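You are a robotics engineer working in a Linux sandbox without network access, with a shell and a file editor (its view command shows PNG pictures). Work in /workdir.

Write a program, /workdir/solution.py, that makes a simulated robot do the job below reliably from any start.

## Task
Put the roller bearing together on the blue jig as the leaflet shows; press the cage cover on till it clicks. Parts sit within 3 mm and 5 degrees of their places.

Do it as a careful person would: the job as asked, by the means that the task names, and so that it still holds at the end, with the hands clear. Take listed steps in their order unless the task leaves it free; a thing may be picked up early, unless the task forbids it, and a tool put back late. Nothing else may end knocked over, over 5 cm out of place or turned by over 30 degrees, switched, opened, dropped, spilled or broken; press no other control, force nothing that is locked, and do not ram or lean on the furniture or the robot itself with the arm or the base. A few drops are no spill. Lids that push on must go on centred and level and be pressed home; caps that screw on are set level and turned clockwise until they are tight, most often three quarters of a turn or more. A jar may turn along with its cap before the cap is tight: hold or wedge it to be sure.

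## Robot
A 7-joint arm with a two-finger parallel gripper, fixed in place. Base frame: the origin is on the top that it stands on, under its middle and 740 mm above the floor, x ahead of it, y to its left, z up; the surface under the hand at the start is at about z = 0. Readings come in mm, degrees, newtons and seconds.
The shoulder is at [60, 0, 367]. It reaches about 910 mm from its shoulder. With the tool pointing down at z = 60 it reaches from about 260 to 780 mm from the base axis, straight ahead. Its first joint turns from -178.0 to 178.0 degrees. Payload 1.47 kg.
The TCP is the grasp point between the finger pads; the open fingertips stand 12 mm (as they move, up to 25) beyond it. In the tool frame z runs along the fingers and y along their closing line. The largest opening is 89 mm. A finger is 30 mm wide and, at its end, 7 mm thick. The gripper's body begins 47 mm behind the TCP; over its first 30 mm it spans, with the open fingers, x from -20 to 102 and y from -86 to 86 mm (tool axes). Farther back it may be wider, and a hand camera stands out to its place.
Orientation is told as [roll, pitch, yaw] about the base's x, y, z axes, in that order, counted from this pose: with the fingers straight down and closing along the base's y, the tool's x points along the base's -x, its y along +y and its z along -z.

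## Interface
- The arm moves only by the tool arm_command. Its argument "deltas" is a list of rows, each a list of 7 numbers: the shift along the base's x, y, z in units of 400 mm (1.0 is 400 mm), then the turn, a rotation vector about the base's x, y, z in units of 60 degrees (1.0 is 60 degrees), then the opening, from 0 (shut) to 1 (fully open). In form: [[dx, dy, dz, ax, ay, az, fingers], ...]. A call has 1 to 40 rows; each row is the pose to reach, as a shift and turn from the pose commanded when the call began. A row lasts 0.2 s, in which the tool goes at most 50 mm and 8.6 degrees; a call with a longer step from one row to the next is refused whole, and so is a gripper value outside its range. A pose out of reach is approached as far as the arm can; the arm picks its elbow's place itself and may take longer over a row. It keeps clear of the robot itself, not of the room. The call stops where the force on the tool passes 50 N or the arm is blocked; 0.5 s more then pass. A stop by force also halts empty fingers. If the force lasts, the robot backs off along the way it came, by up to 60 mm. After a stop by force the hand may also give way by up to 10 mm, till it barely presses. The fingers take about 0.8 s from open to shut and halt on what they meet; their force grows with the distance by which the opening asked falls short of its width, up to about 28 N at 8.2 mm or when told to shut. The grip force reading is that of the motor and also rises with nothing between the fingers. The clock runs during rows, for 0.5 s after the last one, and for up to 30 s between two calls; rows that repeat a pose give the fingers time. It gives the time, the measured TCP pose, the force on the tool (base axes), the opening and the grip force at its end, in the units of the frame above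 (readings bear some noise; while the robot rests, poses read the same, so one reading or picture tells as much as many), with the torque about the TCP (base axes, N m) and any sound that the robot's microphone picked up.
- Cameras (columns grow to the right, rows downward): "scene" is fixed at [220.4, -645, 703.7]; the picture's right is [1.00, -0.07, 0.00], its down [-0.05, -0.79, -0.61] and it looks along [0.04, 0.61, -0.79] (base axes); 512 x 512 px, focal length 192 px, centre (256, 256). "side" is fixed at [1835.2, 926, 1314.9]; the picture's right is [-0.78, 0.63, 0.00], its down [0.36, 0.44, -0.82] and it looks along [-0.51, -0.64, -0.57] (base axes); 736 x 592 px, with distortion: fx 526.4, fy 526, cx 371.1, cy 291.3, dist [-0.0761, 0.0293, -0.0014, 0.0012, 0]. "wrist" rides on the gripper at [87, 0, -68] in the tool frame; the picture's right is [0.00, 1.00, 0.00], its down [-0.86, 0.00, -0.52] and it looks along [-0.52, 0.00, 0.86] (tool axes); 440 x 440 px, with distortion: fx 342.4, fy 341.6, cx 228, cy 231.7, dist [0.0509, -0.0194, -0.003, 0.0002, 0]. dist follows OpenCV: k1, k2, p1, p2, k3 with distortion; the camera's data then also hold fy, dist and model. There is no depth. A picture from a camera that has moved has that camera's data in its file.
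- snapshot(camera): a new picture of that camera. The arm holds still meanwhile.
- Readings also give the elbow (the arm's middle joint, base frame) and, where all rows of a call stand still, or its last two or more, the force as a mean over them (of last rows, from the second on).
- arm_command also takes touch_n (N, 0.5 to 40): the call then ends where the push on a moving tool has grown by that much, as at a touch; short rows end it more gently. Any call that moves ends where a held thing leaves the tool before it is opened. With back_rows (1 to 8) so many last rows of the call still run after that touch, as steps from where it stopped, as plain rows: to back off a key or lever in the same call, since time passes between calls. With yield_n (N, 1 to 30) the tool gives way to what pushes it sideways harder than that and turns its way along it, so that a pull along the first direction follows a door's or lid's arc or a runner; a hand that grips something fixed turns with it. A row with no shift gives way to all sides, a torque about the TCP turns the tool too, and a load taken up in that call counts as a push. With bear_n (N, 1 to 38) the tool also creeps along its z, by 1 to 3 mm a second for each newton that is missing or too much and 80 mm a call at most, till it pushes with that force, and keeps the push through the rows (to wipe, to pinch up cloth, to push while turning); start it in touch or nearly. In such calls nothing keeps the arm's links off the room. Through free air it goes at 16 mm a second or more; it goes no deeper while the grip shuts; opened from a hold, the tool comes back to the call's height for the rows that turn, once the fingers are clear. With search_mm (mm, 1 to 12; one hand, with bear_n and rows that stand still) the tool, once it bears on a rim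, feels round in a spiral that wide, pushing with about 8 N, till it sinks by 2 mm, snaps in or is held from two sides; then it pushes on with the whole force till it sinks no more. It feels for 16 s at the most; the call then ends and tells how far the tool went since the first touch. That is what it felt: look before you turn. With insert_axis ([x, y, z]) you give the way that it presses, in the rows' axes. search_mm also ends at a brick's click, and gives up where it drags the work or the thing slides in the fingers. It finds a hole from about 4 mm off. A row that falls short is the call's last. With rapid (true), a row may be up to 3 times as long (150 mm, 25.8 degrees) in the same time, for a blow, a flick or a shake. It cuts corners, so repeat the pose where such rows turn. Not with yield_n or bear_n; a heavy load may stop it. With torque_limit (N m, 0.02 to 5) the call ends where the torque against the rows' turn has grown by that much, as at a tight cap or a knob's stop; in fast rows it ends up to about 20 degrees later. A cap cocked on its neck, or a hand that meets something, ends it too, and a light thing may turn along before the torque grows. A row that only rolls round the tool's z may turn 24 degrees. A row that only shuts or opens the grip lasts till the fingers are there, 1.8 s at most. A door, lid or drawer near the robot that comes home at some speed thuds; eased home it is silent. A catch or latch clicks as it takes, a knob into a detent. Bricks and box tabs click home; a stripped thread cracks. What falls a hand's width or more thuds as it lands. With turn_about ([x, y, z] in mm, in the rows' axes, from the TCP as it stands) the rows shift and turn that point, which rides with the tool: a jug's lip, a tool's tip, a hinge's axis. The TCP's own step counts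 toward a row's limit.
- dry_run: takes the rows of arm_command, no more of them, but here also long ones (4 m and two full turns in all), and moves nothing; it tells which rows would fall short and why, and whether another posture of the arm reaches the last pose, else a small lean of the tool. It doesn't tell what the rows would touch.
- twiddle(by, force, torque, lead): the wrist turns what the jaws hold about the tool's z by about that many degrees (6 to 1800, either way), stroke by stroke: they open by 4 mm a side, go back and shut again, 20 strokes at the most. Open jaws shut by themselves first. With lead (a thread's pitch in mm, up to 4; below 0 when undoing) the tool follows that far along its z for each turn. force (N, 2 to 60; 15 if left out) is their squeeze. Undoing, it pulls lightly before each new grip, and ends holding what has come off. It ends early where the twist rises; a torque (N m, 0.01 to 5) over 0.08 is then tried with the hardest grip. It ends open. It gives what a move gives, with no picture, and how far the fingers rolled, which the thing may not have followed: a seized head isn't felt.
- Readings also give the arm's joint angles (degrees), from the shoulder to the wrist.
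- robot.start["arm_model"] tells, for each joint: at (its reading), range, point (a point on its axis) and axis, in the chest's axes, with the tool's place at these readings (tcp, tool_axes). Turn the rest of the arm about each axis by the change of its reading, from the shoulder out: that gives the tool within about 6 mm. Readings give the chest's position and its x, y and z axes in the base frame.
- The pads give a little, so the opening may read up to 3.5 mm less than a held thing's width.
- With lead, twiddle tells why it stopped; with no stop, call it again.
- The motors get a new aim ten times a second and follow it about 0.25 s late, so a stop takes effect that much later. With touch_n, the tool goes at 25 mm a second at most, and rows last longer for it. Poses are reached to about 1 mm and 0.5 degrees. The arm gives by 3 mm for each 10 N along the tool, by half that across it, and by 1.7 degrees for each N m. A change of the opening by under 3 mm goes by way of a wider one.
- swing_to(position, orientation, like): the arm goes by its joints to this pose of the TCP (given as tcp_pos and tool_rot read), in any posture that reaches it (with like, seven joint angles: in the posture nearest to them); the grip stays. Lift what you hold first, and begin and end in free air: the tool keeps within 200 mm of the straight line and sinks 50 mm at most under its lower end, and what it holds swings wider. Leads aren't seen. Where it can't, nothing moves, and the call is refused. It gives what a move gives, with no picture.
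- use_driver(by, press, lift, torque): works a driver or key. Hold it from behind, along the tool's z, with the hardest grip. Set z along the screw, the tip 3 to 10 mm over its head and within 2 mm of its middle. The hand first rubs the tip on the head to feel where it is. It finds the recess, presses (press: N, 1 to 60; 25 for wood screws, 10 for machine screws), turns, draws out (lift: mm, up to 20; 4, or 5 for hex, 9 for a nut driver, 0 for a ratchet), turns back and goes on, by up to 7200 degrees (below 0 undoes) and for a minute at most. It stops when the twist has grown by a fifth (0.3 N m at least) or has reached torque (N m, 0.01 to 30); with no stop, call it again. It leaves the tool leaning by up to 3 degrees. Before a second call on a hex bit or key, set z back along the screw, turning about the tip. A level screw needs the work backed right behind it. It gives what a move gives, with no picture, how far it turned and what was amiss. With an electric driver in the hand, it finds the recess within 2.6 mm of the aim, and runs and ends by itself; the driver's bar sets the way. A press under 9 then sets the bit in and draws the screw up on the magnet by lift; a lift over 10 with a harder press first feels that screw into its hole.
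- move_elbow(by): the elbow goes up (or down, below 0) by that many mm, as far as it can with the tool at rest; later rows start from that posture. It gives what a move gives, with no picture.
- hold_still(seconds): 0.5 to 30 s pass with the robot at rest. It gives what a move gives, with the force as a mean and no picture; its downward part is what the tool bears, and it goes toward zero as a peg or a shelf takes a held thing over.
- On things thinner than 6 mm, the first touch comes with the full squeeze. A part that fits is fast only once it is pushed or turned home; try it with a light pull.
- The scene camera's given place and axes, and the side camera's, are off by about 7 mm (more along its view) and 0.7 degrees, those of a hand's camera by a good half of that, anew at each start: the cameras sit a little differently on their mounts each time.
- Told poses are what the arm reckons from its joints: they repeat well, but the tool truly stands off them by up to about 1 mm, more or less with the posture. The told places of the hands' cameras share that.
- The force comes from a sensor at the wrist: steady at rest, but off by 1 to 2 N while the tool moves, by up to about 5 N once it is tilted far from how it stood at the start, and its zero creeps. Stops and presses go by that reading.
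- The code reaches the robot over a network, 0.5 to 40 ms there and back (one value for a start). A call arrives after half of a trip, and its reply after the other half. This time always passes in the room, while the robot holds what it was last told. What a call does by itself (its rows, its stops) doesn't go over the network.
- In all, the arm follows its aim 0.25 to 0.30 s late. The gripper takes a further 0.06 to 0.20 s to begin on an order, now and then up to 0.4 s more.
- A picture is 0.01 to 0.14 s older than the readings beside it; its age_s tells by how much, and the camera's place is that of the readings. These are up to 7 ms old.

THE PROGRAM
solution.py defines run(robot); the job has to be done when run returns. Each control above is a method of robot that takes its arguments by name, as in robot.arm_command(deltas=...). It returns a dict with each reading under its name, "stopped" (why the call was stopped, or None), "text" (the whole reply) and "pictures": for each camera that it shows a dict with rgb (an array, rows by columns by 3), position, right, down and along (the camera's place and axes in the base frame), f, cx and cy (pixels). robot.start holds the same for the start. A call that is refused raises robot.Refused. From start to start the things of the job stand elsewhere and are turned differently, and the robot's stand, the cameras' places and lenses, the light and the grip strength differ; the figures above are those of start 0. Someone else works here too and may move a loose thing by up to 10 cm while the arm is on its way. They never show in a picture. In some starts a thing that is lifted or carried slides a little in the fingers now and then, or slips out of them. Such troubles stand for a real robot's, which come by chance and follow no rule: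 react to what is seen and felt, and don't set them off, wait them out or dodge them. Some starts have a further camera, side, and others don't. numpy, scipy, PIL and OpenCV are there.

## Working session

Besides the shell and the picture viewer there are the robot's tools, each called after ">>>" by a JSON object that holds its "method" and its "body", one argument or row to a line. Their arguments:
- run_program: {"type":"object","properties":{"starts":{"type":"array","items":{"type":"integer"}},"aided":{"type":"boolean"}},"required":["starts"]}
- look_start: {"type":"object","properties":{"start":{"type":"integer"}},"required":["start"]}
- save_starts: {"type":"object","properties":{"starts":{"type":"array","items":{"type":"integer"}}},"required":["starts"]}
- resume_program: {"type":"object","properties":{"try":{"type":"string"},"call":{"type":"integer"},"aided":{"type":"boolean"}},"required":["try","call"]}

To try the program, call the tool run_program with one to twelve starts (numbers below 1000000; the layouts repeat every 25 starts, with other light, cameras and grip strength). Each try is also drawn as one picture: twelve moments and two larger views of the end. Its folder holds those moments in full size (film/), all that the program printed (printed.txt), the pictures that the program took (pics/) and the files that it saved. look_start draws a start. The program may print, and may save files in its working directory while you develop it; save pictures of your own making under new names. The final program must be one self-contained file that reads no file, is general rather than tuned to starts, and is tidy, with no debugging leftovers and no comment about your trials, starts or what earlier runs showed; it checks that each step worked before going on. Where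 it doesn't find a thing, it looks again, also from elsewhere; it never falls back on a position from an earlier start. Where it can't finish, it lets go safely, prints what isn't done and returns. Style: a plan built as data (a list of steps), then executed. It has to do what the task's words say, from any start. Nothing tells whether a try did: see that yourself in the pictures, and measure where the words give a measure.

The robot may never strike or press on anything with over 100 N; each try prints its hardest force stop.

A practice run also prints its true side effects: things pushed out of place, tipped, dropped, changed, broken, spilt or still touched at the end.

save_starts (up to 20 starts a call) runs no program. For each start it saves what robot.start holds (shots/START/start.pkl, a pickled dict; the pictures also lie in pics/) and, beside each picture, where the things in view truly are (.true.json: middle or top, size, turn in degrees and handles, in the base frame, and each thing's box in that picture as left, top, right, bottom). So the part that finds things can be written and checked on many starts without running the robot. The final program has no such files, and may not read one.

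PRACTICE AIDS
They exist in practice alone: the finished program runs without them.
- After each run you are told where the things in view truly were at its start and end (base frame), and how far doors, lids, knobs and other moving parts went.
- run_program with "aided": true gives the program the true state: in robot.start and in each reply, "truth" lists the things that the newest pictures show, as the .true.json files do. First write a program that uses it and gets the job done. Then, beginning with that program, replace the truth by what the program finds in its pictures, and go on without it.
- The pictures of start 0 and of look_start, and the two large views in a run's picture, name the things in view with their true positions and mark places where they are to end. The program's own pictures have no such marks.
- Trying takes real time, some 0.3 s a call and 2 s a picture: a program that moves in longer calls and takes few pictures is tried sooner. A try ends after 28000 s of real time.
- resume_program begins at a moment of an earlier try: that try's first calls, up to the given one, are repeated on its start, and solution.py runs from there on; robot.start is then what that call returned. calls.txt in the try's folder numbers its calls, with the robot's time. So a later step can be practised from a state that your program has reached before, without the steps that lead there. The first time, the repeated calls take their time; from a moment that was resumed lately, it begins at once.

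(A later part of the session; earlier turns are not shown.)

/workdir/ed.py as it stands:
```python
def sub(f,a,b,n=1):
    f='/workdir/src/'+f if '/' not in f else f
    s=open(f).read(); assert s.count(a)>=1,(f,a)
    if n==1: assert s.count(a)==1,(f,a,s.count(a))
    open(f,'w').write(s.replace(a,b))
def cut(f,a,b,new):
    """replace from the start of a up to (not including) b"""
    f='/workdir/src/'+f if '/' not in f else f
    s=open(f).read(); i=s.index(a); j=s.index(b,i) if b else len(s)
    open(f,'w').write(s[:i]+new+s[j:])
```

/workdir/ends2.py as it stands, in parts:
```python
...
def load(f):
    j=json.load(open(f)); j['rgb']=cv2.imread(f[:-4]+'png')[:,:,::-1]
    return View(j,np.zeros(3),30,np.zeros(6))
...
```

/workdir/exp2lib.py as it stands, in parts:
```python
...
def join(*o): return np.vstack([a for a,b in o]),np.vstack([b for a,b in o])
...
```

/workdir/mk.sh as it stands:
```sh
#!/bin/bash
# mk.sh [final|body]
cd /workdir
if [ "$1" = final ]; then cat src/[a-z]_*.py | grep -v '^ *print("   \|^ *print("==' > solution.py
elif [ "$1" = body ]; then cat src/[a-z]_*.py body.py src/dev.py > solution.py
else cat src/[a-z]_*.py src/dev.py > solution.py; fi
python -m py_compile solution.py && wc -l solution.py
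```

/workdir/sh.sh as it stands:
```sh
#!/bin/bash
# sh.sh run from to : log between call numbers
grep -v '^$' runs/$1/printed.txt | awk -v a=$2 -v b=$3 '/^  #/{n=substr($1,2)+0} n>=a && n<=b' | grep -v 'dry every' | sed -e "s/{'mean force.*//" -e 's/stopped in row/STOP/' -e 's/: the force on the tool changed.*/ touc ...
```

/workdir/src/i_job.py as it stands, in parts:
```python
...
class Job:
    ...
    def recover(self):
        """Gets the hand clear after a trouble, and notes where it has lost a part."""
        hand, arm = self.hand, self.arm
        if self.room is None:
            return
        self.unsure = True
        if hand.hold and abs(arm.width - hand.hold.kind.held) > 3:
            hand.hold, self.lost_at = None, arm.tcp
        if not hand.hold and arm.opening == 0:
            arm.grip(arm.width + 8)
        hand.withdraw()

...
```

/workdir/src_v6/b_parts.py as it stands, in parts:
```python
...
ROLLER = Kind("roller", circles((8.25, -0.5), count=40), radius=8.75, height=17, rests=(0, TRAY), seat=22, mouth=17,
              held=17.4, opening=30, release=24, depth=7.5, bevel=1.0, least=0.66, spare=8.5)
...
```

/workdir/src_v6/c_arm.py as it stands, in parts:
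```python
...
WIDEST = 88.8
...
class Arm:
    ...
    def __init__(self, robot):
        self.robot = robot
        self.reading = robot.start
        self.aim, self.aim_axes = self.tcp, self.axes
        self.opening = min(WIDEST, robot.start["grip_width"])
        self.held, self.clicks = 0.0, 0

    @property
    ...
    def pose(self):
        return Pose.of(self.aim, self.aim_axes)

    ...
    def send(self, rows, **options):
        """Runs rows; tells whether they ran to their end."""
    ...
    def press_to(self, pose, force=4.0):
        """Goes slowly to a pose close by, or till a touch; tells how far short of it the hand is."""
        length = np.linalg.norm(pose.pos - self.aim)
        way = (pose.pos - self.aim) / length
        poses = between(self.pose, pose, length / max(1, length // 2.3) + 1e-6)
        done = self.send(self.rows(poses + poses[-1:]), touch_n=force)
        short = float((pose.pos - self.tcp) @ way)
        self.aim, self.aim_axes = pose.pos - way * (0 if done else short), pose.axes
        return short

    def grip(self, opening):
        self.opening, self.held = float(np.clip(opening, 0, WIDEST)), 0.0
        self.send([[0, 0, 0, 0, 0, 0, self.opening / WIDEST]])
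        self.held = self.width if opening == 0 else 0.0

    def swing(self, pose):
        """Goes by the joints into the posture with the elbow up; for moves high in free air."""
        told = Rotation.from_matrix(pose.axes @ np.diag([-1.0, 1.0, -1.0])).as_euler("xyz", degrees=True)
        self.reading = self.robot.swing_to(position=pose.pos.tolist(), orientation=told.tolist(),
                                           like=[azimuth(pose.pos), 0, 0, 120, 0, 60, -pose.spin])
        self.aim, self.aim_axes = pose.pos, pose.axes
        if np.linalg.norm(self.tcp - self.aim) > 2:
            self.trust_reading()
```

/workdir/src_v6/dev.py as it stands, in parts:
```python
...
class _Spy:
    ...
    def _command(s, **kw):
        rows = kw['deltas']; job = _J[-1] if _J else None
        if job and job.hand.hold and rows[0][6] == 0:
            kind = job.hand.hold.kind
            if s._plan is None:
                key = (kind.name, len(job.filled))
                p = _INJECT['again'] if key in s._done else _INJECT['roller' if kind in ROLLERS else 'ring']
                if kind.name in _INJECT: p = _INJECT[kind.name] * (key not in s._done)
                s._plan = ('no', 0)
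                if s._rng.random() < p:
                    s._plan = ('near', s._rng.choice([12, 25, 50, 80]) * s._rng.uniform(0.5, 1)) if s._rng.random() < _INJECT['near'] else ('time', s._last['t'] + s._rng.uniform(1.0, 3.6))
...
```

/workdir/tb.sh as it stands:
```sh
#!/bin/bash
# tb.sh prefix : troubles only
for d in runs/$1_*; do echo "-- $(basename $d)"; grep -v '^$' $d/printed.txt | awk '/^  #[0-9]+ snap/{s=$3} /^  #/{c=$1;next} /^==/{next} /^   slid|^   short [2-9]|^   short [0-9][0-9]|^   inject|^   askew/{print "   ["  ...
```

```bash
cd /workdir; cp final_v1.py solution.py; cat > al.py <<'EOF'
import sys,glob,json,os,numpy as np
def segs(run):
    C=[l.split() for l in open(f'runs/{run}/calls.txt') if l.split() and l.split()[0].isdigit()]
    fs=sorted(glob.glob(f'runs/{run}/pics/*_wrist.json'),key=lambda f:int(os.path.basename(f).split('_')[0]))
    ns=sum(c[-1]=='snapshot' for c in C); fs=fs[len(fs)-ns:]
    out=[];cur=[];t=0;k=0
    for c in C:
        dt=float(c[1])-t;t=float(c[1])
        if c[-1]=='snapshot':
            j=json.load(open(fs[k]));k+=1
            out.append(f"{' '.join(cur)} -> #{c[0]} {os.path.basename(fs[k-1])[:3]} {np.round(j['position']).astype(int).tolist()}");cur=[]
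        elif c[-1]!='dry_run': cur.append(('S' if c[-1]=='swing_to' else '')+f'{dt:.1f}')
        else: cur.append('d')
    return out
for s in segs(sys.argv[1])[int(sys.argv[2]):int(sys.argv[3])]: print(s)
EOF
python al.py 039_start524 31 95 > /tmp/a; python al.py 040_start524 31 95 > /tmp/b; cat /tmp/a | cut -c1-130; echo; ./tb.sh 040
```

```text
2.0 1.3 1.4 1.7 1.3 31.3 d d 2.2 -> #85 099 [480, -250, 211]
1.6 -> #87 101 [481, -248, 132]
1.6 1.3 1.4 1.7 1.5 d 2.2 -> #95 111 [447, 8, 148]
1.5 1.4 1.3 2.2 1.1 1.5 d 1.4 -> #104 121 [407, 7, 225]
1.2 d d 2.0 -> #109 126 [434, 226, 195]
1.5 -> #111 129 [434, 223, 120]
1.4 1.4 2.1 1.7 1.9 d 1.9 -> #119 138 [448, 6, 148]
1.6 1.5 1.3 1.5 d 1.4 -> #126 146 [407, 9, 226]
1.6 d d 3.8 -> #131 151 [431, 102, 210]
1.7 -> #133 153 [431, 100, 131]
1.3 1.4 1.3 1.6 1.1 2.0 d 4.5 1.0 -> #143 165 [449, 43, 161]
1.4 1.3 1.9 0.9 1.6 d 1.6 -> #151 173 [391, 44, 225]
d 2.3 S2.1 0.9 d d 4.0 -> #159 182 [333, -2, 210]
1.7 -> #161 185 [336, -5, 131]
1.3 1.6 1.1 1.9 d 3.5 -> #168 193 [400, 94, 162]
1.4 1.3 2.0 0.9 1.3 d 1.3 -> #176 201 [361, 53, 226]
d 3.4 S2.0 0.9 d d 3.1 -> #184 210 [355, 338, 210]
1.7 -> #186 212 [354, 337, 131]
1.5 1.4 1.3 1.6 1.1 2.0 d 3.3 -> #195 222 [450, -29, 161]
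1.3 1.4 1.3 1.9 1.0 1.3 d 1.4 -> #204 232 [391, -28, 225]
1.0 d d 3.7 -> #209 237 [274, 380, 209]
1.7 -> #211 239 [273, 380, 130]
1.3 1.4 1.3 1.6 1.3 1.9 d 2.5 -> #220 249 [447, 44, 162]
1.4 1.3 1.9 1.2 1.3 d 1.4 -> #228 258 [406, 2, 225]
1.0 d d 1.7 -> #233 263 [492, 160, 210]
1.7 -> #235 265 [491, 161, 131]
1.4 1.3 1.6 1.1 1.9 d 1.5 -> #243 274 [396, 96, 161]
1.4 1.3 1.9 1.0 1.5 d 1.4 -> #251 282 [396, 37, 226]
1.0 d d 3.2 -> #256 287 [524, -93, 210]
1.7 -> #258 290 [525, -92, 131]
1.3 1.4 1.5 1.2 1.9 d 4.4 -> #266 298 [324, 94, 162]
1.3 1.4 1.8 1.2 1.3 d 1.4 -> #274 307 [362, 54, 226]
1.0 d d 3.8 -> #279 312 [346, -67, 210]
0.9 d 1.4 -> #283 316 [408, 7, 225]
0.8 d d d d 1.4 -> #290 323 [325, -6, 174]
1.6 -> #292 325 [304, -8, 98]
1.4 1.4 1.3 1.5 1.2 2.3 d d 2.2 1.5 2.8 1.5 1.7 1.0 d d 1.5 -> #310 345 [482, -149, 208]
1.7 -> #312 347 [482, -148, 131]
1.4 1.5 1.1 2.0 d 1.5 -> #319 354 [395, -80, 162]
1.6 1.4 1.3 1.3 1.9 1.5 1.4 d 1.3 -> #329 365 [396, -23, 225]
d 2.1 S1.3 0.9 d d 2.8 -> #337 373 [335, -88, 208]
1.7 -> #339 375 [334, -88, 131]
1.3 1.4 1.3 1.6 1.1 2.0 d 1.5 -> #348 385 [447, -30, 161]
1.4 1.3 1.4 1.5 0.9 1.4 d 1.3 -> #357 394 [408, 12, 226]
1.4 d d 1.6 -> #362 399 [386, -85, 212]
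1.7 -> #364 401 [386, -82, 133]
1.6 1.4 1.7 1.9 d 1.7 -> #371 409 [446, 7, 165]
1.3 1.6 1.9 1.4 1.4 d 1.6 -> #379 417 [408, 8, 225]
d 2.1 S1.7 1.0 d d 2.7 -> #387 425 [595, -264, 205]
1.6 -> #389 427 [594, -264, 126]
1.6 1.4 1.6 1.6 d 2.6 -> #396 435 [440, 40, 141]
1.3 1.6 1.1 1.3 1.3 d 1.4 -> #404 443 [403, 25, 225]
1.5 d d 3.4 -> #409 448 [811, -186, 202]
1.4 -> #411 450 [811, -187, 132]
1.4 1.3 1.4 2.9 1.2 2.1 d 3.0 -> #420 460 [446, -44, 156]
1.4 1.3 1.1 1.5 1.4 d 1.3 -> #428 468 [406, 15, 225]

-- 040_start518
   [#411 s87]   slid [-1.06 -0.16 -0.21] [-0.  -0.3] 0.99
-- 040_start524
   [#119 s40]   askew pronged cage [([345.3, 167.9, 21.6, 0.0, -0.0, 4.0], 0.56)]
```

```bash
cd /workdir; cat > solution.py <<'EOF'
def run(robot):
    print({k: v for k, v in robot.start.items() if k not in ("pictures", "truth", "arm_model", "text")})
EOF
sed -n 272,312p runs/039_start524/calls.txt | tr '\n' ';'; echo; python al.py 039_start518 28 110 | cut -c1-120 | awk 'NR<14 || NR>46'
```

```text
272 334.1 s dry_run;273 335.5 s arm_command;274 335.5 s snapshot;275 336.5 s arm_command;276 337.3 s dry_run;277 337.3 s dry_run;278 341.1 s arm_command;279 341.1 s snapshot;280 342.0 s arm_command;281 342.0 s dry_run;282 343.4 s arm_command;283 343.4 s snapshot;284 344.2 s arm_command;285 345.0 s dry_run;286 345.0 s dry_run;287 345.0 s dry_run;288 345.0 s dry_run;289 346.4 s arm_command;290 346.4 s snapshot;291 348.0 s arm_command;292 348.0 s snapshot;293 349.4 s arm_command;294 350.8 s arm_command;295 352.1 s arm_command;296 353.6 s arm_command;297 354.8 s arm_command;298 357.1 s arm_command;299 357.2 s dry_run;300 357.2 s dry_run;301 359.4 s arm_command;302 360.9 s arm_command;303 363.7 s arm_command;304 365.2 s arm_command;305 366.9 s arm_command;306 367.9 s arm_command;307 368.8 s dry_run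;308 368.8 s dry_run;309 370.3 s arm_command;310 370.3 s snapshot;311 372.0 s arm_command;312 372.0 s snapshot;
d 2.9 -> #69 080 [357, 75, 165]
d 3.0 -> #72 084 [403, 118, 220]
d 2.9 -> #75 087 [518, 75, 140]
2.0 1.4 1.7 1.3 32.0 d d 1.8 -> #84 098 [398, 1, 212]
1.6 -> #86 100 [399, -1, 133]
1.7 1.3 1.8 1.5 d 1.8 -> #93 109 [519, 63, 148]
1.6 1.3 1.4 2.1 1.5 1.6 d 1.4 -> #102 119 [478, 62, 225]
1.0 d d 2.4 -> #107 124 [753, 125, 195]
1.6 -> #109 127 [755, 125, 120]
1.5 2.2 1.7 2.0 d 2.1 -> #116 135 [517, 62, 148]
1.6 1.3 1.6 1.3 1.6 d 1.4 -> #124 144 [479, 62, 226]
1.5 d d 1.8 -> #129 149 [620, -20, 210]
1.7 -> #131 151 [624, -22, 131]
1.4 1.4 1.9 1.0 1.4 d 1.4 -> #349 386 [431, 110, 226]
d 3.2 S1.7 1.4 d d 2.2 -> #357 394 [599, -67, 212]
1.6 -> #359 396 [600, -68, 133]
1.7 1.4 1.3 1.4 1.7 2.0 d 1.6 -> #368 406 [519, 63, 165]
1.4 1.4 1.9 1.0 1.4 d 1.4 -> #376 414 [478, 64, 226]
1.2 d d 3.7 -> #381 419 [297, -134, 206]
1.6 -> #383 421 [298, -136, 126]
1.7 1.1 1.5 1.0 2.4 1.6 d 2.2 -> #392 431 [479, 73, 223]
1.2 d 2.6 -> #396 435 [346, -254, 370]
d 1.4 -> #399 438 [392, -191, 370]
d 1.2 -> #402 441 [424, -122, 369]
d 1.5 S2.4 0.8 d d 3.8 -> #410 450 [317, -97, 206]
1.7 -> #412 452 [316, -99, 127]
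1.7 1.3 1.4 1.5 1.6 d 2.2 -> #420 460 [513, 97, 140]
1.4 1.6 1.1 1.3 1.4 d 1.4 -> #428 468 [475, 81, 226]
d 2.0 S2.3 1.6 d d 3.2 -> #436 477 [440, -359, 202]
1.5 -> #438 479 [440, -360, 132]
1.5 2.9 1.2 2.2 d 3.2 -> #445 486 [518, 114, 157]
1.4 1.2 1.0 1.3 d 1.3 -> #452 493 [478, 56, 226]
```

>>> {"method": "resume_program", "body": {
  "try": "039_start524",
  "call": 297,
  "aided": true
}}

```text
start 524: the program ran to its end; ended at 355 s after 0 calls; force stops 1, the hardest at 50 N; side effects: rb roller is still touched; picture: runs/041_start524/film.png
truly, at the start (base frame, mm): flat steel ring middle [396.0, -227.0, 21.0], turned -8.0 degrees; pronged cage middle [348.0, 218.0, 11.0], turned 49.0 degrees; ribbed inner ring middle [303.0, -105.0, 11.0], turned 139.0 degrees; large outer ring middle [740.0, -116.0, 14.0], turned -65.0 degrees; bearing roller middle [463.0, -32.0, 9.0], turned -176.0 degrees; bearing roller middle [454.0, 184.0, 9.0], turned 95.0 degrees; bearing roller middle [407.0, 139.0, 9.0], turned 50.0 degrees; cage cover middle [510.0, -243.0, 20.0], turned -8.0 degrees; leaflet middle [589.0, 259.0, 133.0], turned -45.0 degrees; shallow tray middle [190.0, 154.0, 6.0], turned -45.0 degrees; ring rest middle [460.0, -236.0, 9.0], turned -8.0 degrees
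truly, at the end (base frame, mm): flat steel ring middle [361.0, 7.0, 25.0], turned 7.0 degrees; pronged cage middle [360.0, 8.0, 33.0], turned 45.0 degrees; ribbed inner ring middle [303.0, -105.0, 11.0], turned 139.0 degrees; large outer ring middle [740.0, -116.0, 14.0], turned -65.0 degrees; bearing roller middle [184.0, -8.0, 9.0], turned -63.0 degrees; bearing roller middle [259.0, -45.0, 9.0], turned 64.0 degrees; cage cover middle [510.0, -243.0, 20.0], turned -8.0 degrees; shallow tray middle [190.0, 154.0, 6.0], turned -45.0 degrees; ring rest middle [460.0, -236.0, 9.0], turned -8.0 degrees
{'stopped': None, 't': 354.8, 'tcp_pos': [191.4, -8.2, 33.9], 'tool_rot': [-0.2, -18.1, 179.9], 'ft_force': [-0.2, 0.2, 1.4], 'mean force': [-0.31, 0.25, 1.25], 'torque': [-0.02, -0.08, 0.01], 'grip_width': 17.2, 'grip_force': 28.1, 'joint angles': [-28.2, 13.6, 11.6, 174.8, -39.1, 12.0, 23.2], 'elbow': [169.9, -46.9, 640.0], "joints allow a turn about the tool's z of": [150.0, -140.0], 'chest position': [-0.1, 0.1, 367.2], 'chest axes': [[1.0, 0.0, 0.0], [0.0, 1.0, 0.0], [0.0, 0.0, 1.0]], 'stops so far': '1, the hardest at 50 N'}
```

>>> {"method": "resume_program", "body": {
  "try": "039_start524",
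  "call": 280,
  "aided": true
}}

```text
start 524: the program ran to its end; ended at 342 s after 0 calls; force stops 1, the hardest at 50 N; side effects: none; picture: runs/042_start524/film.png
truly, at the start (base frame, mm): flat steel ring middle [396.0, -227.0, 21.0], turned -8.0 degrees; pronged cage middle [348.0, 218.0, 11.0], turned 49.0 degrees; ribbed inner ring middle [303.0, -105.0, 11.0], turned 139.0 degrees; large outer ring middle [740.0, -116.0, 14.0], turned -65.0 degrees; bearing roller middle [463.0, -32.0, 9.0], turned -176.0 degrees; bearing roller middle [454.0, 184.0, 9.0], turned 95.0 degrees; bearing roller middle [407.0, 139.0, 9.0], turned 50.0 degrees; cage cover middle [510.0, -243.0, 20.0], turned -8.0 degrees; leaflet middle [589.0, 259.0, 133.0], turned -45.0 degrees; shallow tray middle [190.0, 154.0, 6.0], turned -45.0 degrees; ring rest middle [460.0, -236.0, 9.0], turned -8.0 degrees
truly, at the end (base frame, mm): flat steel ring middle [361.0, 7.0, 25.0], turned 7.0 degrees; pronged cage middle [360.0, 8.0, 33.0], turned 45.0 degrees; ribbed inner ring middle [303.0, -105.0, 11.0], turned 139.0 degrees; large outer ring middle [740.0, -116.0, 14.0], turned -65.0 degrees; bearing roller middle [323.0, 8.0, 36.0], turned -41.0 degrees; bearing roller middle [184.0, -9.0, 9.0], turned -63.0 degrees; bearing roller middle [259.0, -45.0, 9.0], turned 64.0 degrees; bearing roller middle [334.0, 34.0, 36.0], turned 80.0 degrees; cage cover middle [510.0, -243.0, 20.0], turned -8.0 degrees; shallow tray middle [190.0, 154.0, 6.0], turned -45.0 degrees; ring rest middle [460.0, -236.0, 9.0], turned -8.0 degrees; leaflet middle [589.0, 259.0, 133.0], turned -45.0 degrees
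{'stopped': None, 't': 342.0, 'tcp_pos': [260.9, -44.8, 126.7], 'tool_rot': [0.0, 0.0, 165.0], 'ft_force': [-0.3, 0.3, 0.6], 'torque': [-0.04, -0.04, 0.0], 'grip_width': 30.0, 'grip_force': 0.0, 'joint angles': [-26.1, -27.2, 23.6, 181.1, 24.5, 26.2, -12.1], 'elbow': [-13.1, 59.2, 650.1], 'out of reach, approached as far as the arm can': "row 1 (row 1: the arm would meet the robot's body; short by 5.0 mm and 0.0 degrees)", "joints allow a turn about the tool's z of": [0.0, -160.0], 'chest position': [-0.1, 0.1, 367.2], 'chest axes': [[1.0, 0.0, 0.0], [0.0, 1.0, 0.0], [0.0, 0.0, 1.0]], 'stops so far': '1, the hardest at 50 N'}
```

>>> {"method": "resume_program", "body": {
  "try": "039_start518",
  "call": 384,
  "aided": true
}}

```text
start 518: the program ran to its end; ended at 448 s after 0 calls; force stops 0; side effects: none; picture: runs/043_start518/film.png
truly, at the start (base frame, mm): flat steel ring middle [315.0, -23.0, 21.0], turned -143.0 degrees; pronged cage middle [672.0, 102.0, 11.0], turned 62.0 degrees; ribbed inner ring middle [515.0, -46.0, 11.0], turned 19.0 degrees; large outer ring middle [342.0, -333.0, 14.0], turned -19.0 degrees; bearing roller middle [630.0, 459.0, 9.0], turned -107.0 degrees; bearing roller middle [600.0, 32.0, 9.0], turned -127.0 degrees; bearing roller middle [733.0, 196.0, 9.0], turned 117.0 degrees; bearing roller middle [408.0, 182.0, 9.0], turned 98.0 degrees; bearing roller middle [547.0, 460.0, 9.0], turned 156.0 degrees; bearing roller middle [739.0, 348.0, 9.0], turned -108.0 degrees; bearing roller middle [548.0, 21.0, 9.0], turned 35.0 degrees; bearing roller middle [324.0, 185.0, 9.0], turned 169.0 degrees; cage cover middle [223.0, -92.0, 20.0], turned -143.0 degrees; leaflet middle [673.0,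 -158.0, 133.0], turned -133.0 degrees; ring rest middle [263.0, -62.0, 9.0], turned -143.0 degrees
truly, at the end (base frame, mm): flat steel ring middle [432.0, 64.0, 25.0], turned -158.0 degrees; pronged cage middle [432.0, 64.0, 33.0], turned 46.0 degrees; ribbed inner ring middle [432.0, 64.0, 38.0], turned 34.0 degrees; large outer ring middle [342.0, -333.0, 14.0], turned -19.0 degrees; bearing roller middle [433.0, 27.0, 36.0], turned -151.0 degrees; bearing roller middle [406.0, 90.0, 36.0], turned -82.0 degrees; bearing roller middle [459.0, 38.0, 36.0], turned 147.0 degrees; bearing roller middle [432.0, 101.0, 36.0], turned 144.0 degrees; bearing roller middle [470.0, 65.0, 36.0], turned -159.0 degrees; bearing roller middle [406.0, 37.0, 36.0], turned 178.0 degrees; bearing roller middle [458.0, 91.0, 36.0], turned 21.0 degrees; bearing roller middle [395.0, 64.0, 36.0], turned -130.0 degrees; cage cover middle [223.0, -92.0, 20.0], turned -143.0 degrees; ring rest middle [263.0, -62.0, 9.0], turned -143.0 degrees
{'stopped': None, 't': 447.6, 'tcp_pos': [222.7, -92.4, 39.5], 'tool_rot': [0.0, -0.1, 150.1], 'ft_force': [0.2, 0.0, -0.3], 'torque': [0.0, 0.04, 0.0], 'grip_width': 88.4, 'grip_force': 0.0, 'joint angles': [50.3, -42.9, -117.0, 170.2, -106.4, 39.3, 66.2], 'elbow': [-43.1, -196.8, 565.1], "joints allow a turn about the tool's z of": [120.0, -160.0], 'chest position': [-0.1, 0.1, 367.1], 'chest axes': [[1.0, 0.0, 0.0], [0.0, 1.0, 0.0], [0.0, 0.0, 1.0]]}
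```

```bash
cd /workdir; wc -l solution.py final_v1.py; sed -n 376,392p runs/039_start518/calls.txt | tr '\n' ';'; echo; sed -n 108,122p runs/039_start524/calls.txt | tr '\n' ';'; echo; python al.py 039_start524 0 32 | cut -c1-100 | tail -12
```

```text
    2 solution.py
 1457 final_v1.py
 1459 total
376 438.6 s snapshot;377 439.8 s arm_command;378 440.5 s dry_run;379 440.5 s dry_run;380 444.2 s arm_command;381 444.3 s snapshot;382 445.9 s arm_command;383 445.9 s snapshot;384 447.6 s arm_command;385 448.7 s arm_command;386 450.2 s arm_command;387 451.2 s arm_command;388 453.6 s arm_command;389 455.2 s arm_command;390 455.2 s dry_run;391 457.4 s arm_command;392 457.4 s snapshot;
108 144.2 s arm_command;109 144.2 s snapshot;110 145.7 s arm_command;111 145.7 s snapshot;112 147.1 s arm_command;113 148.5 s arm_command;114 150.6 s arm_command;115 152.3 s arm_command;116 154.2 s arm_command;117 154.3 s dry_run;118 156.2 s arm_command;119 156.2 s snapshot;120 157.8 s arm_command;121 159.3 s arm_command;122 160.6 s arm_command;
S2.2 -> #43 049 [61, 639, 453]
S3.2 d 2.8 -> #47 055 [430, 9, 280]
d 1.4 -> #50 059 [481, 70, 220]
d 1.7 -> #53 062 [393, -47, 221]
d 2.9 -> #56 065 [381, -68, 165]
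d 3.0 -> #59 069 [295, -20, 190]
d 3.0 -> #62 072 [387, -97, 220]
d 4.6 1.1 -> #66 077 [378, 83, 190]
d 3.0 -> #69 080 [294, 32, 166]
d 3.0 -> #72 084 [344, 68, 220]
d 2.9 -> #75 087 [452, 10, 140]
2.0 1.3 1.4 1.7 1.3 31.3 d d 2.2 -> #85 099 [480, -250, 211]
```

>>> {"method": "resume_program", "body": {
  "try": "039_start518",
  "call": 385,
  "aided": true
}}

```text
start 518: the program ran to its end; ended at 449 s after 0 calls; force stops 0; side effects: none; picture: runs/044_start518/film.png
truly, at the start (base frame, mm): flat steel ring middle [315.0, -23.0, 21.0], turned -143.0 degrees; pronged cage middle [672.0, 102.0, 11.0], turned 62.0 degrees; ribbed inner ring middle [515.0, -46.0, 11.0], turned 19.0 degrees; large outer ring middle [342.0, -333.0, 14.0], turned -19.0 degrees; bearing roller middle [630.0, 459.0, 9.0], turned -107.0 degrees; bearing roller middle [600.0, 32.0, 9.0], turned -127.0 degrees; bearing roller middle [733.0, 196.0, 9.0], turned 117.0 degrees; bearing roller middle [408.0, 182.0, 9.0], turned 98.0 degrees; bearing roller middle [547.0, 460.0, 9.0], turned 156.0 degrees; bearing roller middle [739.0, 348.0, 9.0], turned -108.0 degrees; bearing roller middle [548.0, 21.0, 9.0], turned 35.0 degrees; bearing roller middle [324.0, 185.0, 9.0], turned 169.0 degrees; cage cover middle [223.0, -92.0, 20.0], turned -143.0 degrees; leaflet middle [673.0, -158.0, 133.0], turned -133.0 degrees; ring rest middle [263.0, -62.0, 9.0], turned -143.0 degrees
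truly, at the end (base frame, mm): pronged cage middle [432.0, 64.0, 33.0], turned 46.0 degrees; ribbed inner ring middle [432.0, 64.0, 38.0], turned 34.0 degrees; large outer ring middle [342.0, -333.0, 14.0], turned -19.0 degrees; bearing roller middle [406.0, 90.0, 36.0], turned -82.0 degrees; bearing roller middle [432.0, 101.0, 36.0], turned 144.0 degrees; bearing roller middle [470.0, 65.0, 36.0], turned -159.0 degrees; bearing roller middle [458.0, 91.0, 36.0], turned 21.0 degrees; cage cover middle [223.0, -92.0, 20.0], turned -143.0 degrees; ring rest middle [263.0, -62.0, 9.0], turned -143.0 degrees
{'stopped': None, 't': 448.7, 'tcp_pos': [222.5, -92.5, 33.3], 'tool_rot': [0.0, -0.1, 150.0], 'ft_force': [0.0, -0.2, -0.5], 'torque': [0.03, 0.01, 0.0], 'grip_width': 88.4, 'grip_force': 0.0, 'joint angles': [51.9, -44.6, -119.4, 169.4, -108.6, 40.3, 67.4], 'elbow': [-42.1, -204.8, 558.1], "joints allow a turn about the tool's z of": [40.0, -100.0], 'chest position': [-0.1, 0.1, 367.1], 'chest axes': [[1.0, 0.0, 0.0], [0.0, 1.0, 0.0], [0.0, 0.0, 1.0]]}
```

>>> {"method": "resume_program", "body": {
  "try": "039_start524",
  "call": 114,
  "aided": true
}}

```text
start 524: the program ran to its end; ended at 151 s after 0 calls; force stops 1, the hardest at 50 N; side effects: none; picture: runs/045_start524/film.png
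truly, at the start (base frame, mm): flat steel ring middle [396.0, -227.0, 21.0], turned -8.0 degrees; pronged cage middle [348.0, 218.0, 11.0], turned 49.0 degrees; ribbed inner ring middle [303.0, -105.0, 11.0], turned 139.0 degrees; large outer ring middle [740.0, -116.0, 14.0], turned -65.0 degrees; bearing roller middle [463.0, -32.0, 9.0], turned -176.0 degrees; bearing roller middle [454.0, 184.0, 9.0], turned 95.0 degrees; bearing roller middle [407.0, 139.0, 9.0], turned 50.0 degrees; cage cover middle [510.0, -243.0, 20.0], turned -8.0 degrees; leaflet middle [589.0, 259.0, 133.0], turned -45.0 degrees; shallow tray middle [190.0, 154.0, 6.0], turned -45.0 degrees; ring rest middle [460.0, -236.0, 9.0], turned -8.0 degrees
truly, at the end (base frame, mm): flat steel ring middle [361.0, 7.0, 25.0], turned 7.0 degrees; pronged cage middle [348.0, 218.0, 11.0], turned 49.0 degrees; ribbed inner ring middle [303.0, -105.0, 11.0], turned 139.0 degrees; large outer ring middle [740.0, -116.0, 14.0], turned -65.0 degrees; bearing roller middle [292.0, 275.0, 9.0], turned 38.0 degrees; cage cover middle [510.0, -243.0, 20.0], turned -8.0 degrees; shallow tray middle [190.0, 154.0, 6.0], turned -45.0 degrees; leaflet middle [589.0, 259.0, 133.0], turned -45.0 degrees
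{'stopped': None, 't': 150.6, 'tcp_pos': [348.4, 218.0, 21.5], 'tool_rot': [-0.2, 0.0, -176.6], 'ft_force': [0.0, 0.3, 0.4], 'torque': [-0.04, 0.01, 0.0], 'grip_width': 88.8, 'grip_force': 0.0, 'joint angles': [31.4, 27.4, 2.8, 148.0, -13.4, 4.7, 43.8], 'elbow': [212.9, 97.2, 603.1], "joints allow a turn about the tool's z of": [190.0, -260.0], 'chest position': [-0.1, 0.1, 367.2], 'chest axes': [[1.0, 0.0, 0.0], [0.0, 1.0, 0.0], [0.0, 0.0, 1.0]], 'stops so far': '1, the hardest at 50 N'}
```

>>> {"method": "resume_program", "body": {
  "try": "039_start518",
  "call": 387,
  "aided": true
}}

```text
start 518: the program ran to its end; ended at 451 s after 0 calls; force stops 1, the hardest at 50 N; side effects: rb cover is still touched; picture: runs/046_start518/film.png
truly, at the start (base frame, mm): flat steel ring middle [315.0, -23.0, 21.0], turned -143.0 degrees; pronged cage middle [672.0, 102.0, 11.0], turned 62.0 degrees; ribbed inner ring middle [515.0, -46.0, 11.0], turned 19.0 degrees; large outer ring middle [342.0, -333.0, 14.0], turned -19.0 degrees; bearing roller middle [630.0, 459.0, 9.0], turned -107.0 degrees; bearing roller middle [600.0, 32.0, 9.0], turned -127.0 degrees; bearing roller middle [733.0, 196.0, 9.0], turned 117.0 degrees; bearing roller middle [408.0, 182.0, 9.0], turned 98.0 degrees; bearing roller middle [547.0, 460.0, 9.0], turned 156.0 degrees; bearing roller middle [739.0, 348.0, 9.0], turned -108.0 degrees; bearing roller middle [548.0, 21.0, 9.0], turned 35.0 degrees; bearing roller middle [324.0, 185.0, 9.0], turned 169.0 degrees; cage cover middle [223.0, -92.0, 20.0], turned -143.0 degrees; leaflet middle [673.0, -158.0, 133.0], turned -133.0 degrees; ring rest middle [263.0, -62.0, 9.0], turned -143.0 degrees
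truly, at the end (base frame, mm): pronged cage middle [432.0, 64.0, 33.0], turned 46.0 degrees; ribbed inner ring middle [432.0, 64.0, 38.0], turned 34.0 degrees; large outer ring middle [342.0, -333.0, 14.0], turned -19.0 degrees; bearing roller middle [406.0, 90.0, 36.0], turned -82.0 degrees; bearing roller middle [432.0, 101.0, 36.0], turned 144.0 degrees; bearing roller middle [470.0, 65.0, 36.0], turned -159.0 degrees; bearing roller middle [458.0, 91.0, 36.0], turned 21.0 degrees; cage cover middle [226.0, -88.0, 20.0], turned -143.0 degrees; ring rest middle [264.0, -62.0, 9.0], turned -143.0 degrees
{'stopped': 'stopped in row 3: the force on the tool passed its limit at 50 N (the readings are from after the stop); the commanded pose is now the measured one', 't': 451.2, 'tcp_pos': [222.2, -93.9, 42.7], 'tool_rot': [0.9, -0.2, 149.8], 'ft_force': [-8.1, -4.1, 20.6], 'torque': [-0.68, 0.25, -0.11], 'grip_width': 57.2, 'grip_force': 8.8, 'joint angles': [49.7, -41.9, -115.2, 170.6, -105.1, 39.6, 66.6], 'elbow': [-41.1, -192.8, 570.1], "joints allow a turn about the tool's z of": [140.0, -160.0], 'chest position': [-0.1, 0.1, 367.1], 'chest axes': [[1.0, 0.0, 0.0001], [0.0, 1.0, 0.0], [-0.0001, 0.0, 1.0]], 'stops so far': '1, the hardest at 50 N', 'stopped in row 3': 'the force on the tool passed its limit at 50 N (the readings are from after the stop); the commanded pose is now the measured one'}
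```

>>> {"method": "resume_program", "body": {
  "try": "039_start524",
  "call": 44,
  "aided": true
}}

```text
start 524: the program ran to its end; ended at 41 s after 0 calls; force stops 0; side effects: none; picture: runs/047_start524/film.png
truly, at the start (base frame, mm): flat steel ring middle [396.0, -227.0, 21.0], turned -8.0 degrees; pronged cage middle [348.0, 218.0, 11.0], turned 49.0 degrees; ribbed inner ring middle [303.0, -105.0, 11.0], turned 139.0 degrees; large outer ring middle [740.0, -116.0, 14.0], turned -65.0 degrees; bearing roller middle [463.0, -32.0, 9.0], turned -176.0 degrees; bearing roller middle [454.0, 184.0, 9.0], turned 95.0 degrees; bearing roller middle [407.0, 139.0, 9.0], turned 50.0 degrees; cage cover middle [510.0, -243.0, 20.0], turned -8.0 degrees; leaflet middle [589.0, 259.0, 133.0], turned -45.0 degrees; shallow tray middle [190.0, 154.0, 6.0], turned -45.0 degrees; ring rest middle [460.0, -236.0, 9.0], turned -8.0 degrees
truly, at the end (base frame, mm): flat steel ring middle [396.0, -227.0, 21.0], turned -8.0 degrees; pronged cage middle [348.0, 218.0, 11.0], turned 49.0 degrees; ribbed inner ring middle [303.0, -105.0, 11.0], turned 139.0 degrees; large outer ring middle [740.0, -116.0, 14.0], turned -65.0 degrees; bearing roller middle [463.0, -32.0, 9.0], turned -176.0 degrees; bearing roller middle [252.0, 18.0, 9.0], turned -71.0 degrees; bearing roller middle [229.0, 304.0, 9.0], turned 83.0 degrees; bearing roller middle [454.0, 184.0, 9.0], turned 95.0 degrees; bearing roller middle [184.0, -9.0, 9.0], turned -63.0 degrees; bearing roller middle [292.0, 275.0, 9.0], turned 38.0 degrees; bearing roller middle [259.0, -45.0, 9.0], turned 64.0 degrees; bearing roller middle [407.0, 139.0, 9.0], turned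 50.0 degrees; cage cover middle [510.0, -243.0, 20.0], turned -8.0 degrees; leaflet middle [589.0, 259.0, 133.0], turned -45.0 degrees; ring rest middle [460.0, -236.0, 9.0], turned -8.0 degrees
{'stopped': None, 't': 40.8, 'tcp_pos': [460.3, 1.3, 349.8], 'tool_rot': [0.0, 0.1, 180.0], 'ft_force': [-0.1, -0.1, 0.5], 'torque': [0.01, -0.02, 0.0], 'grip_width': 88.8, 'grip_force': 0.0, 'joint angles': [0.6, -14.1, -0.4, 128.0, -0.1, 66.1, 0.3], 'elbow': [38.9, -0.8, 664.1], 'chest position': [-0.1, 0.1, 367.2], 'chest axes': [[1.0, 0.0, 0.0], [0.0, 1.0, 0.0], [0.0, 0.0, 1.0]]}
```

```bash
cd /workdir; sed -n 75,106p runs/039_start524/calls.txt | tr '\n' ';'; echo; ./sh.sh 040_start524 75 104 190
```

```text
75 76.3 s snapshot;76 78.3 s arm_command;77 79.6 s arm_command;78 81.0 s arm_command;79 82.7 s arm_command;80 84.0 s arm_command;81 115.3 s arm_command;82 116.3 s dry_run;83 116.3 s dry_run;84 118.5 s arm_command;85 118.5 s snapshot;86 120.1 s arm_command;87 120.1 s snapshot;88 121.7 s arm_command;89 123.0 s arm_command;90 124.4 s arm_command;91 126.1 s arm_command;92 127.6 s arm_command;93 127.6 s dry_run;94 129.8 s arm_command;95 129.8 s snapshot;96 131.3 s arm_command;97 132.7 s arm_command;98 134.0 s arm_command;99 136.2 s arm_command;100 137.3 s arm_command;101 138.8 s arm_command;102 138.8 s dry_run;103 140.2 s arm_command;104 140.2 s snapshot;105 141.4 s arm_command;106 142.2 s dry_run;
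  #75 snap 31
  #76 1  t75.8 [366.5 9.1 72.1] [0.1 -0.3 -178.6] F[0.0 -0.2 0.2] w0.0 g22.6 J[3 10 -1 161 0 9 0]  
  #77 4  t77.1 [362.3 8.4 65.9] [0.1 -0.3 -178.6] F[0.0 -0.1 0.0] w0.0 g22.7 J[2 11 -1 162 1 7 0]  
  #78 4  t78.5 [360.4 7.5 66.2] [-0.3 0.1 -178.6] F[0.2 -0.1 0.2] w0.0 g22.7 J[1 11 0 162 2 6 -2]  
  #79 7 {'touch_n': 3} t80.1 [360.8 7.6 57.2] [0.0 0.4 -178.6] F[0.1 -0.1 0.3] w0.0 g22.2 J[2 14 0 162 1 4 -1] STOP 6 touch
  #80 4  t81.5 [360.0 7.6 81.2] [0.0 0.4 -178.6] F[0.0 -0.3 -0.1] w0.0 g22.6 J[3 7 -1 163 0 10 0]  
== find the parts
== lay the flat steel ring over the post
  #81 1  t113.0 [360.3 7.7 82.4] [0.0 0.4 -178.6] F[-0.1 0.0 0.3] w76.0 g0.1 J[3 7 -1 163 0 10 0]  
  #84 8  t116.1 [394.3 -227.3 143.9] [0.0 0.2 165.1] F[0.0 0.2 0.3] w76.0 g0.1 J[-18 8 -16 143 5 29 -23]  
  #85 snap 32
  #86 5  t117.7 [395.8 -226.1 64.9] [0.0 0.2 165.2] F[0.0 0.1 0.4] w76.0 g0.1 J[-22 22 -10 142 14 16 -30]  
  #87 snap 33
   pin flat steel ring [-0.1 -0.1  0. ] [23.2 -0.  -0. ] 0.86
  #88 5  t119.3 [395.8 -227.2 45.9] [0.0 0.2 165.2] F[0.2 0.1 0.3] w76.0 g0.0 J[-23 26 -8 141 16 14 -31]  
  #89 4 {'touch_n': 4.0} t120.7 [396.2 -226.4 38.9] [0.0 0.2 165.2] F[0.1 0.1 0.4] w76.0 g0.1 J[-24 28 -7 140 16 13 -31]  
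  #90 1  t122.4 [395.7 -226.8 38.8] [-0.1 0.2 164.8] F[-0.3 0.0 0.6] w64.4 g27.4 J[-24 28 -7 140 16 13 -31]  
  #91 5  t123.9 [395.6 -226.9 78.9] [-0.1 0.2 164.8] F[0.0 0.2 -0.6] w64.4 g28.2 J[-21 20 -12 142 13 19 -28]  
  #93 8  t126.1 [360.2 7.9 79.9] [0.0 0.3 179.8] F[0.0 0.1 -0.4] w64.4 g27.5 J[7 7 -5 163 4 9 -1]  
  #94 snap 34
   hold flat steel ring [-0.33  0.15 -0.  ] 0.95
  #95 5  t127.6 [360.8 7.6 56.9] [0.0 0.3 179.8] F[-0.1 0.0 -0.6] w64.4 g27.6 J[5 14 -2 162 7 4 -3]  
  #96 8 {'touch_n': 7} t129.7 [360.6 7.5 42.6] [0.0 0.3 179.8] F[-0.3 -0.4 1.0] w64.4 g27.4 J[4 18 0 161 7 1 -4] STOP 8 touch
   short -0.2
  #97 1  t130.9 [360.6 7.5 42.6] [0.0 0.3 179.8] F[0.0 0.1 0.4] w71.6 g0.1 J[4 18 0 161 7 1 -4]  
  #98 5  t132.4 [359.9 8.1 76.3] [0.0 0.3 179.7] F[0.0 0.2 0.2] w71.6 g0.0 J[7 8 -5 163 5 8 -2]  
  #100 4  t133.9 [320.2 7.2 156.6] [-0.1 0.3 179.8] F[0.0 0.3 0.2] w71.6 g0.1 J[7 -21 -7 171 -5 30 5]  
  #101 snap 35
   seated flat steel ring [-0.29  0.21  0.  ] 0.88
== set the cage round it
  #102 1  t135.1 [320.1 6.9 157.4] [-0.1 0.3 179.8] F[0.0 0.2 0.2] w88.8 g0.1 J[7 -22 -7 171 -5 30 5]  
```

>>> {"method": "resume_program", "body": {
  "try": "039_start524",
  "call": 91,
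  "aided": true
}}

```text
start 524: the program ran to its end; ended at 126 s after 0 calls; force stops 1, the hardest at 50 N; side effects: rb rib is still touched; picture: runs/048_start524/film.png
truly, at the start (base frame, mm): flat steel ring middle [396.0, -227.0, 21.0], turned -8.0 degrees; pronged cage middle [348.0, 218.0, 11.0], turned 49.0 degrees; ribbed inner ring middle [303.0, -105.0, 11.0], turned 139.0 degrees; large outer ring middle [740.0, -116.0, 14.0], turned -65.0 degrees; bearing roller middle [463.0, -32.0, 9.0], turned -176.0 degrees; bearing roller middle [454.0, 184.0, 9.0], turned 95.0 degrees; bearing roller middle [407.0, 139.0, 9.0], turned 50.0 degrees; cage cover middle [510.0, -243.0, 20.0], turned -8.0 degrees; leaflet middle [589.0, 259.0, 133.0], turned -45.0 degrees; shallow tray middle [190.0, 154.0, 6.0], turned -45.0 degrees; ring rest middle [460.0, -236.0, 9.0], turned -8.0 degrees
truly, at the end (base frame, mm): flat steel ring middle [396.0, -227.0, 21.0], turned -8.0 degrees; pronged cage middle [348.0, 218.0, 11.0], turned 49.0 degrees; ribbed inner ring middle [303.0, -105.0, 11.0], turned 139.0 degrees; large outer ring middle [740.0, -116.0, 14.0], turned -65.0 degrees; cage cover middle [510.0, -243.0, 20.0], turned -8.0 degrees; ring rest middle [460.0, -236.0, 9.0], turned -8.0 degrees; shallow tray middle [190.0, 154.0, 6.0], turned -45.0 degrees
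{'stopped': None, 't': 126.1, 'tcp_pos': [396.0, -226.8, 39.1], 'tool_rot': [0.0, 0.0, 164.8], 'ft_force': [-0.1, 0.3, 0.4], 'mean force': [-0.17, 0.25, 0.43], 'torque': [-0.03, -0.01, 0.0], 'grip_width': 64.4, 'grip_force': 27.7, 'joint angles': [-23.1, 27.6, -8.1, 140.1, 16.5, 13.1, -31.1], 'elbow': [223.9, -77.9, 603.0], "joints allow a turn about the tool's z of": [240.0, -200.0], 'chest position': [-0.1, 0.1, 367.2], 'chest axes': [[1.0, 0.0, 0.0], [0.0, 1.0, 0.0], [0.0, 0.0, 1.0]], 'stops so far': '1, the hardest at 50 N'}
```

>>> {"method": "resume_program", "body": {
  "try": "039_start524",
  "call": 79,
  "aided": true
}}

```text
start 524: the program ran to its end; ended at 83 s after 0 calls; force stops 1, the hardest at 50 N; side effects: none; picture: runs/049_start524/film.png
truly, at the start (base frame, mm): flat steel ring middle [396.0, -227.0, 21.0], turned -8.0 degrees; pronged cage middle [348.0, 218.0, 11.0], turned 49.0 degrees; ribbed inner ring middle [303.0, -105.0, 11.0], turned 139.0 degrees; large outer ring middle [740.0, -116.0, 14.0], turned -65.0 degrees; bearing roller middle [463.0, -32.0, 9.0], turned -176.0 degrees; bearing roller middle [454.0, 184.0, 9.0], turned 95.0 degrees; bearing roller middle [407.0, 139.0, 9.0], turned 50.0 degrees; cage cover middle [510.0, -243.0, 20.0], turned -8.0 degrees; leaflet middle [589.0, 259.0, 133.0], turned -45.0 degrees; shallow tray middle [190.0, 154.0, 6.0], turned -45.0 degrees; ring rest middle [460.0, -236.0, 9.0], turned -8.0 degrees
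truly, at the end (base frame, mm): flat steel ring middle [396.0, -227.0, 21.0], turned -8.0 degrees; pronged cage middle [348.0, 218.0, 11.0], turned 49.0 degrees; ribbed inner ring middle [303.0, -105.0, 11.0], turned 139.0 degrees; large outer ring middle [740.0, -116.0, 14.0], turned -65.0 degrees; bearing roller middle [184.0, -9.0, 9.0], turned -63.0 degrees; bearing roller middle [259.0, -45.0, 9.0], turned 64.0 degrees; cage cover middle [510.0, -243.0, 20.0], turned -8.0 degrees; shallow tray middle [190.0, 154.0, 6.0], turned -45.0 degrees; ring rest middle [460.0, -236.0, 9.0], turned -8.0 degrees; leaflet middle [589.0, 259.0, 133.0], turned -45.0 degrees
{'stopped': 'stopped in row 6: the force on the tool passed its limit at 50 N (the readings are from after the stop); the commanded pose is now the measured one', 't': 82.7, 'tcp_pos': [360.9, 7.4, 57.4], 'tool_rot': [0.0, -0.1, -178.6], 'ft_force': [-0.3, 1.1, 3.0], 'torque': [0.1, -0.01, 0.03], 'grip_width': 2.0, 'grip_force': 2.3, 'joint angles': [2.6, 13.7, -0.8, 161.7, 1.6, 4.8, -1.1], 'elbow': [179.9, 5.2, 639.1], "joints allow a turn about the tool's z of": [220.0, -230.0], 'chest position': [-0.1, 0.1, 367.2], 'chest axes': [[1.0, 0.0, 0.0], [0.0, 1.0, 0.0], [0.0, 0.0, 1.0]], 'stops so far': '1, the hardest at 50 N', 'stopped in row 6': 'the force on the tool passed its limit at 50 N (the readings are from after the stop); the commanded pose is now the measured one'}
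```

```bash
cd /workdir; cp final_v1.py solution.py; grep -H 'passed its limit' runs/0[23]*/printed.txt runs/040*/printed.txt | sed -e 's/runs.//' -e 's/.printed.txt//' -e 's/J\[.*//' | cut -c1-170; echo; ls -d runs/0[23]* | wc -l; grep -n 'press_to\|grip(' src/[a-z]_*.py
```

```text
034_start402:  #1243 arm_c 1  t1407.2 [510.4 76.2 68.7] [-0.5 -0.1 157.2] F[-1.2 1.8 4.6] w1.1 g0.0 

115
src/c_arm.py:184:    def press_to(self, pose, force=4.0):
src/c_arm.py:194:    def grip(self, opening):
src/h_hand.py:126:                self.arm.grip(WIDEST)
src/h_hand.py:250:        arm.grip(part.kind.opening)
src/h_hand.py:264:        if arm.press_to(grasp.pose(part)) > 0.4 * grasp.depth:
src/h_hand.py:266:        arm.grip(0)
src/h_hand.py:276:        self.arm.grip(self.hold.kind.release)
src/h_hand.py:292:            if arm.press_to(poses[index].moved(-UP * 6)) < 15:
src/i_job.py:57:        self.arm.grip(0)
src/i_job.py:59:        if not 2 < self.arm.press_to(post.moved(-UP * 5), 3) < 9:
src/i_job.py:77:        self.arm.grip(WIDEST)
src/i_job.py:179:                arm.press_to(home.moved(UP * (kind.drop or -2.5)), 7)
src/i_job.py:180:            elif arm.press_to(home.moved(UP * (kind.mouth - 5)), 5) < 2:
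src/i_job.py:183:                arm.press_to(home.moved(-UP * 2.5), 7)
src/i_job.py:187:                    arm.press_to(arm.pose.moved(-UP * 5), 10)
src/i_job.py:202:        arm.grip(ROLLER.opening + 8)
src/i_job.py:204:        arm.press_to(grasp)
src/i_job.py:205:        arm.grip(0)
src/i_job.py:211:            arm.grip(arm.width + 8)
src/i_job.py:259:        arm.grip(0)
src/i_job.py:265:            heights.append(arm.press_to(home.moved(-UP * 6), force) - 6)
src/i_job.py:289:            arm.grip(arm.width + 8)
```

```bash
cd /workdir; cat > e13.py <<'EOF'
from ed import *
sub('c_arm.py','''        self.held, self.clicks = 0.0, 0
''','''        self.clasping, self.held, self.clicks = False, 0.0, 0
''')
cut('c_arm.py','''    def press_to(self''','''        way = (pose.pos''','''    def press_to(self, pose, force=4.0):
        """Goes slowly to a pose close by, or till a touch; tells how far short of it the hand is."""
        pace = 2.3 if self.opening or self.clasping else 1.2      # shut fingertips meet things harder
        length = np.linalg.norm(pose.pos - self.aim)
''')
sub('c_arm.py','length // 2.3','length // pace')
cut('c_arm.py','''    def grip(self''','''    def swing(self''','''    def grip(self, opening):
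        self.opening, self.clasping, self.held = float(np.clip(opening, 0, WIDEST)), False, 0.0
        self.send([[0, 0, 0, 0, 0, 0, self.opening / WIDEST]])

    def clasp(self, width):
        """Closes as far as the full force needs and no farther, for fingers that run on also reach down."""
        self.grip(width - 11)
        self.clasping, self.held = True, self.width

''')
sub('h_hand.py','''        arm.grip(0)
''','''        arm.clasp(kind.held)
''')
sub('i_job.py','''        arm.press_to(grasp)
        arm.grip(0)
''','''        arm.press_to(grasp)
        arm.clasp(ROLLER.held)
''')
sub('i_job.py','if not hand.hold and arm.opening == 0:','if arm.clasping and not hand.hold:')
sub('dev.py','rows[0][6] == 0:','job.arm.clasping:')
EOF
python e13.py; ./mk.sh; sed -n '/def press_to/,/def swing/p' src/c_arm.py
```

```text
1547 solution.py
    def press_to(self, pose, force=4.0):
        """Goes slowly to a pose close by, or till a touch; tells how far short of it the hand is."""
        pace = 2.3 if self.opening or self.clasping else 1.2      # shut fingertips meet things harder
        length = np.linalg.norm(pose.pos - self.aim)
        way = (pose.pos - self.aim) / length
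        poses = between(self.pose, pose, length / max(1, length // pace) + 1e-6)
        done = self.send(self.rows(poses + poses[-1:]), touch_n=force)
        short = float((pose.pos - self.tcp) @ way)
        self.aim, self.aim_axes = pose.pos - way * (0 if done else short), pose.axes
        return short

    def grip(self, opening):
        self.opening, self.clasping, self.held = float(np.clip(opening, 0, WIDEST)), False, 0.0
        self.send([[0, 0, 0, 0, 0, 0, self.opening / WIDEST]])

    def clasp(self, width):
        """Closes as far as the full force needs and no farther, for fingers that run on also reach down."""
        self.grip(width - 11)
        self.clasping, self.held = True, self.width

    def swing(self, pose):
```

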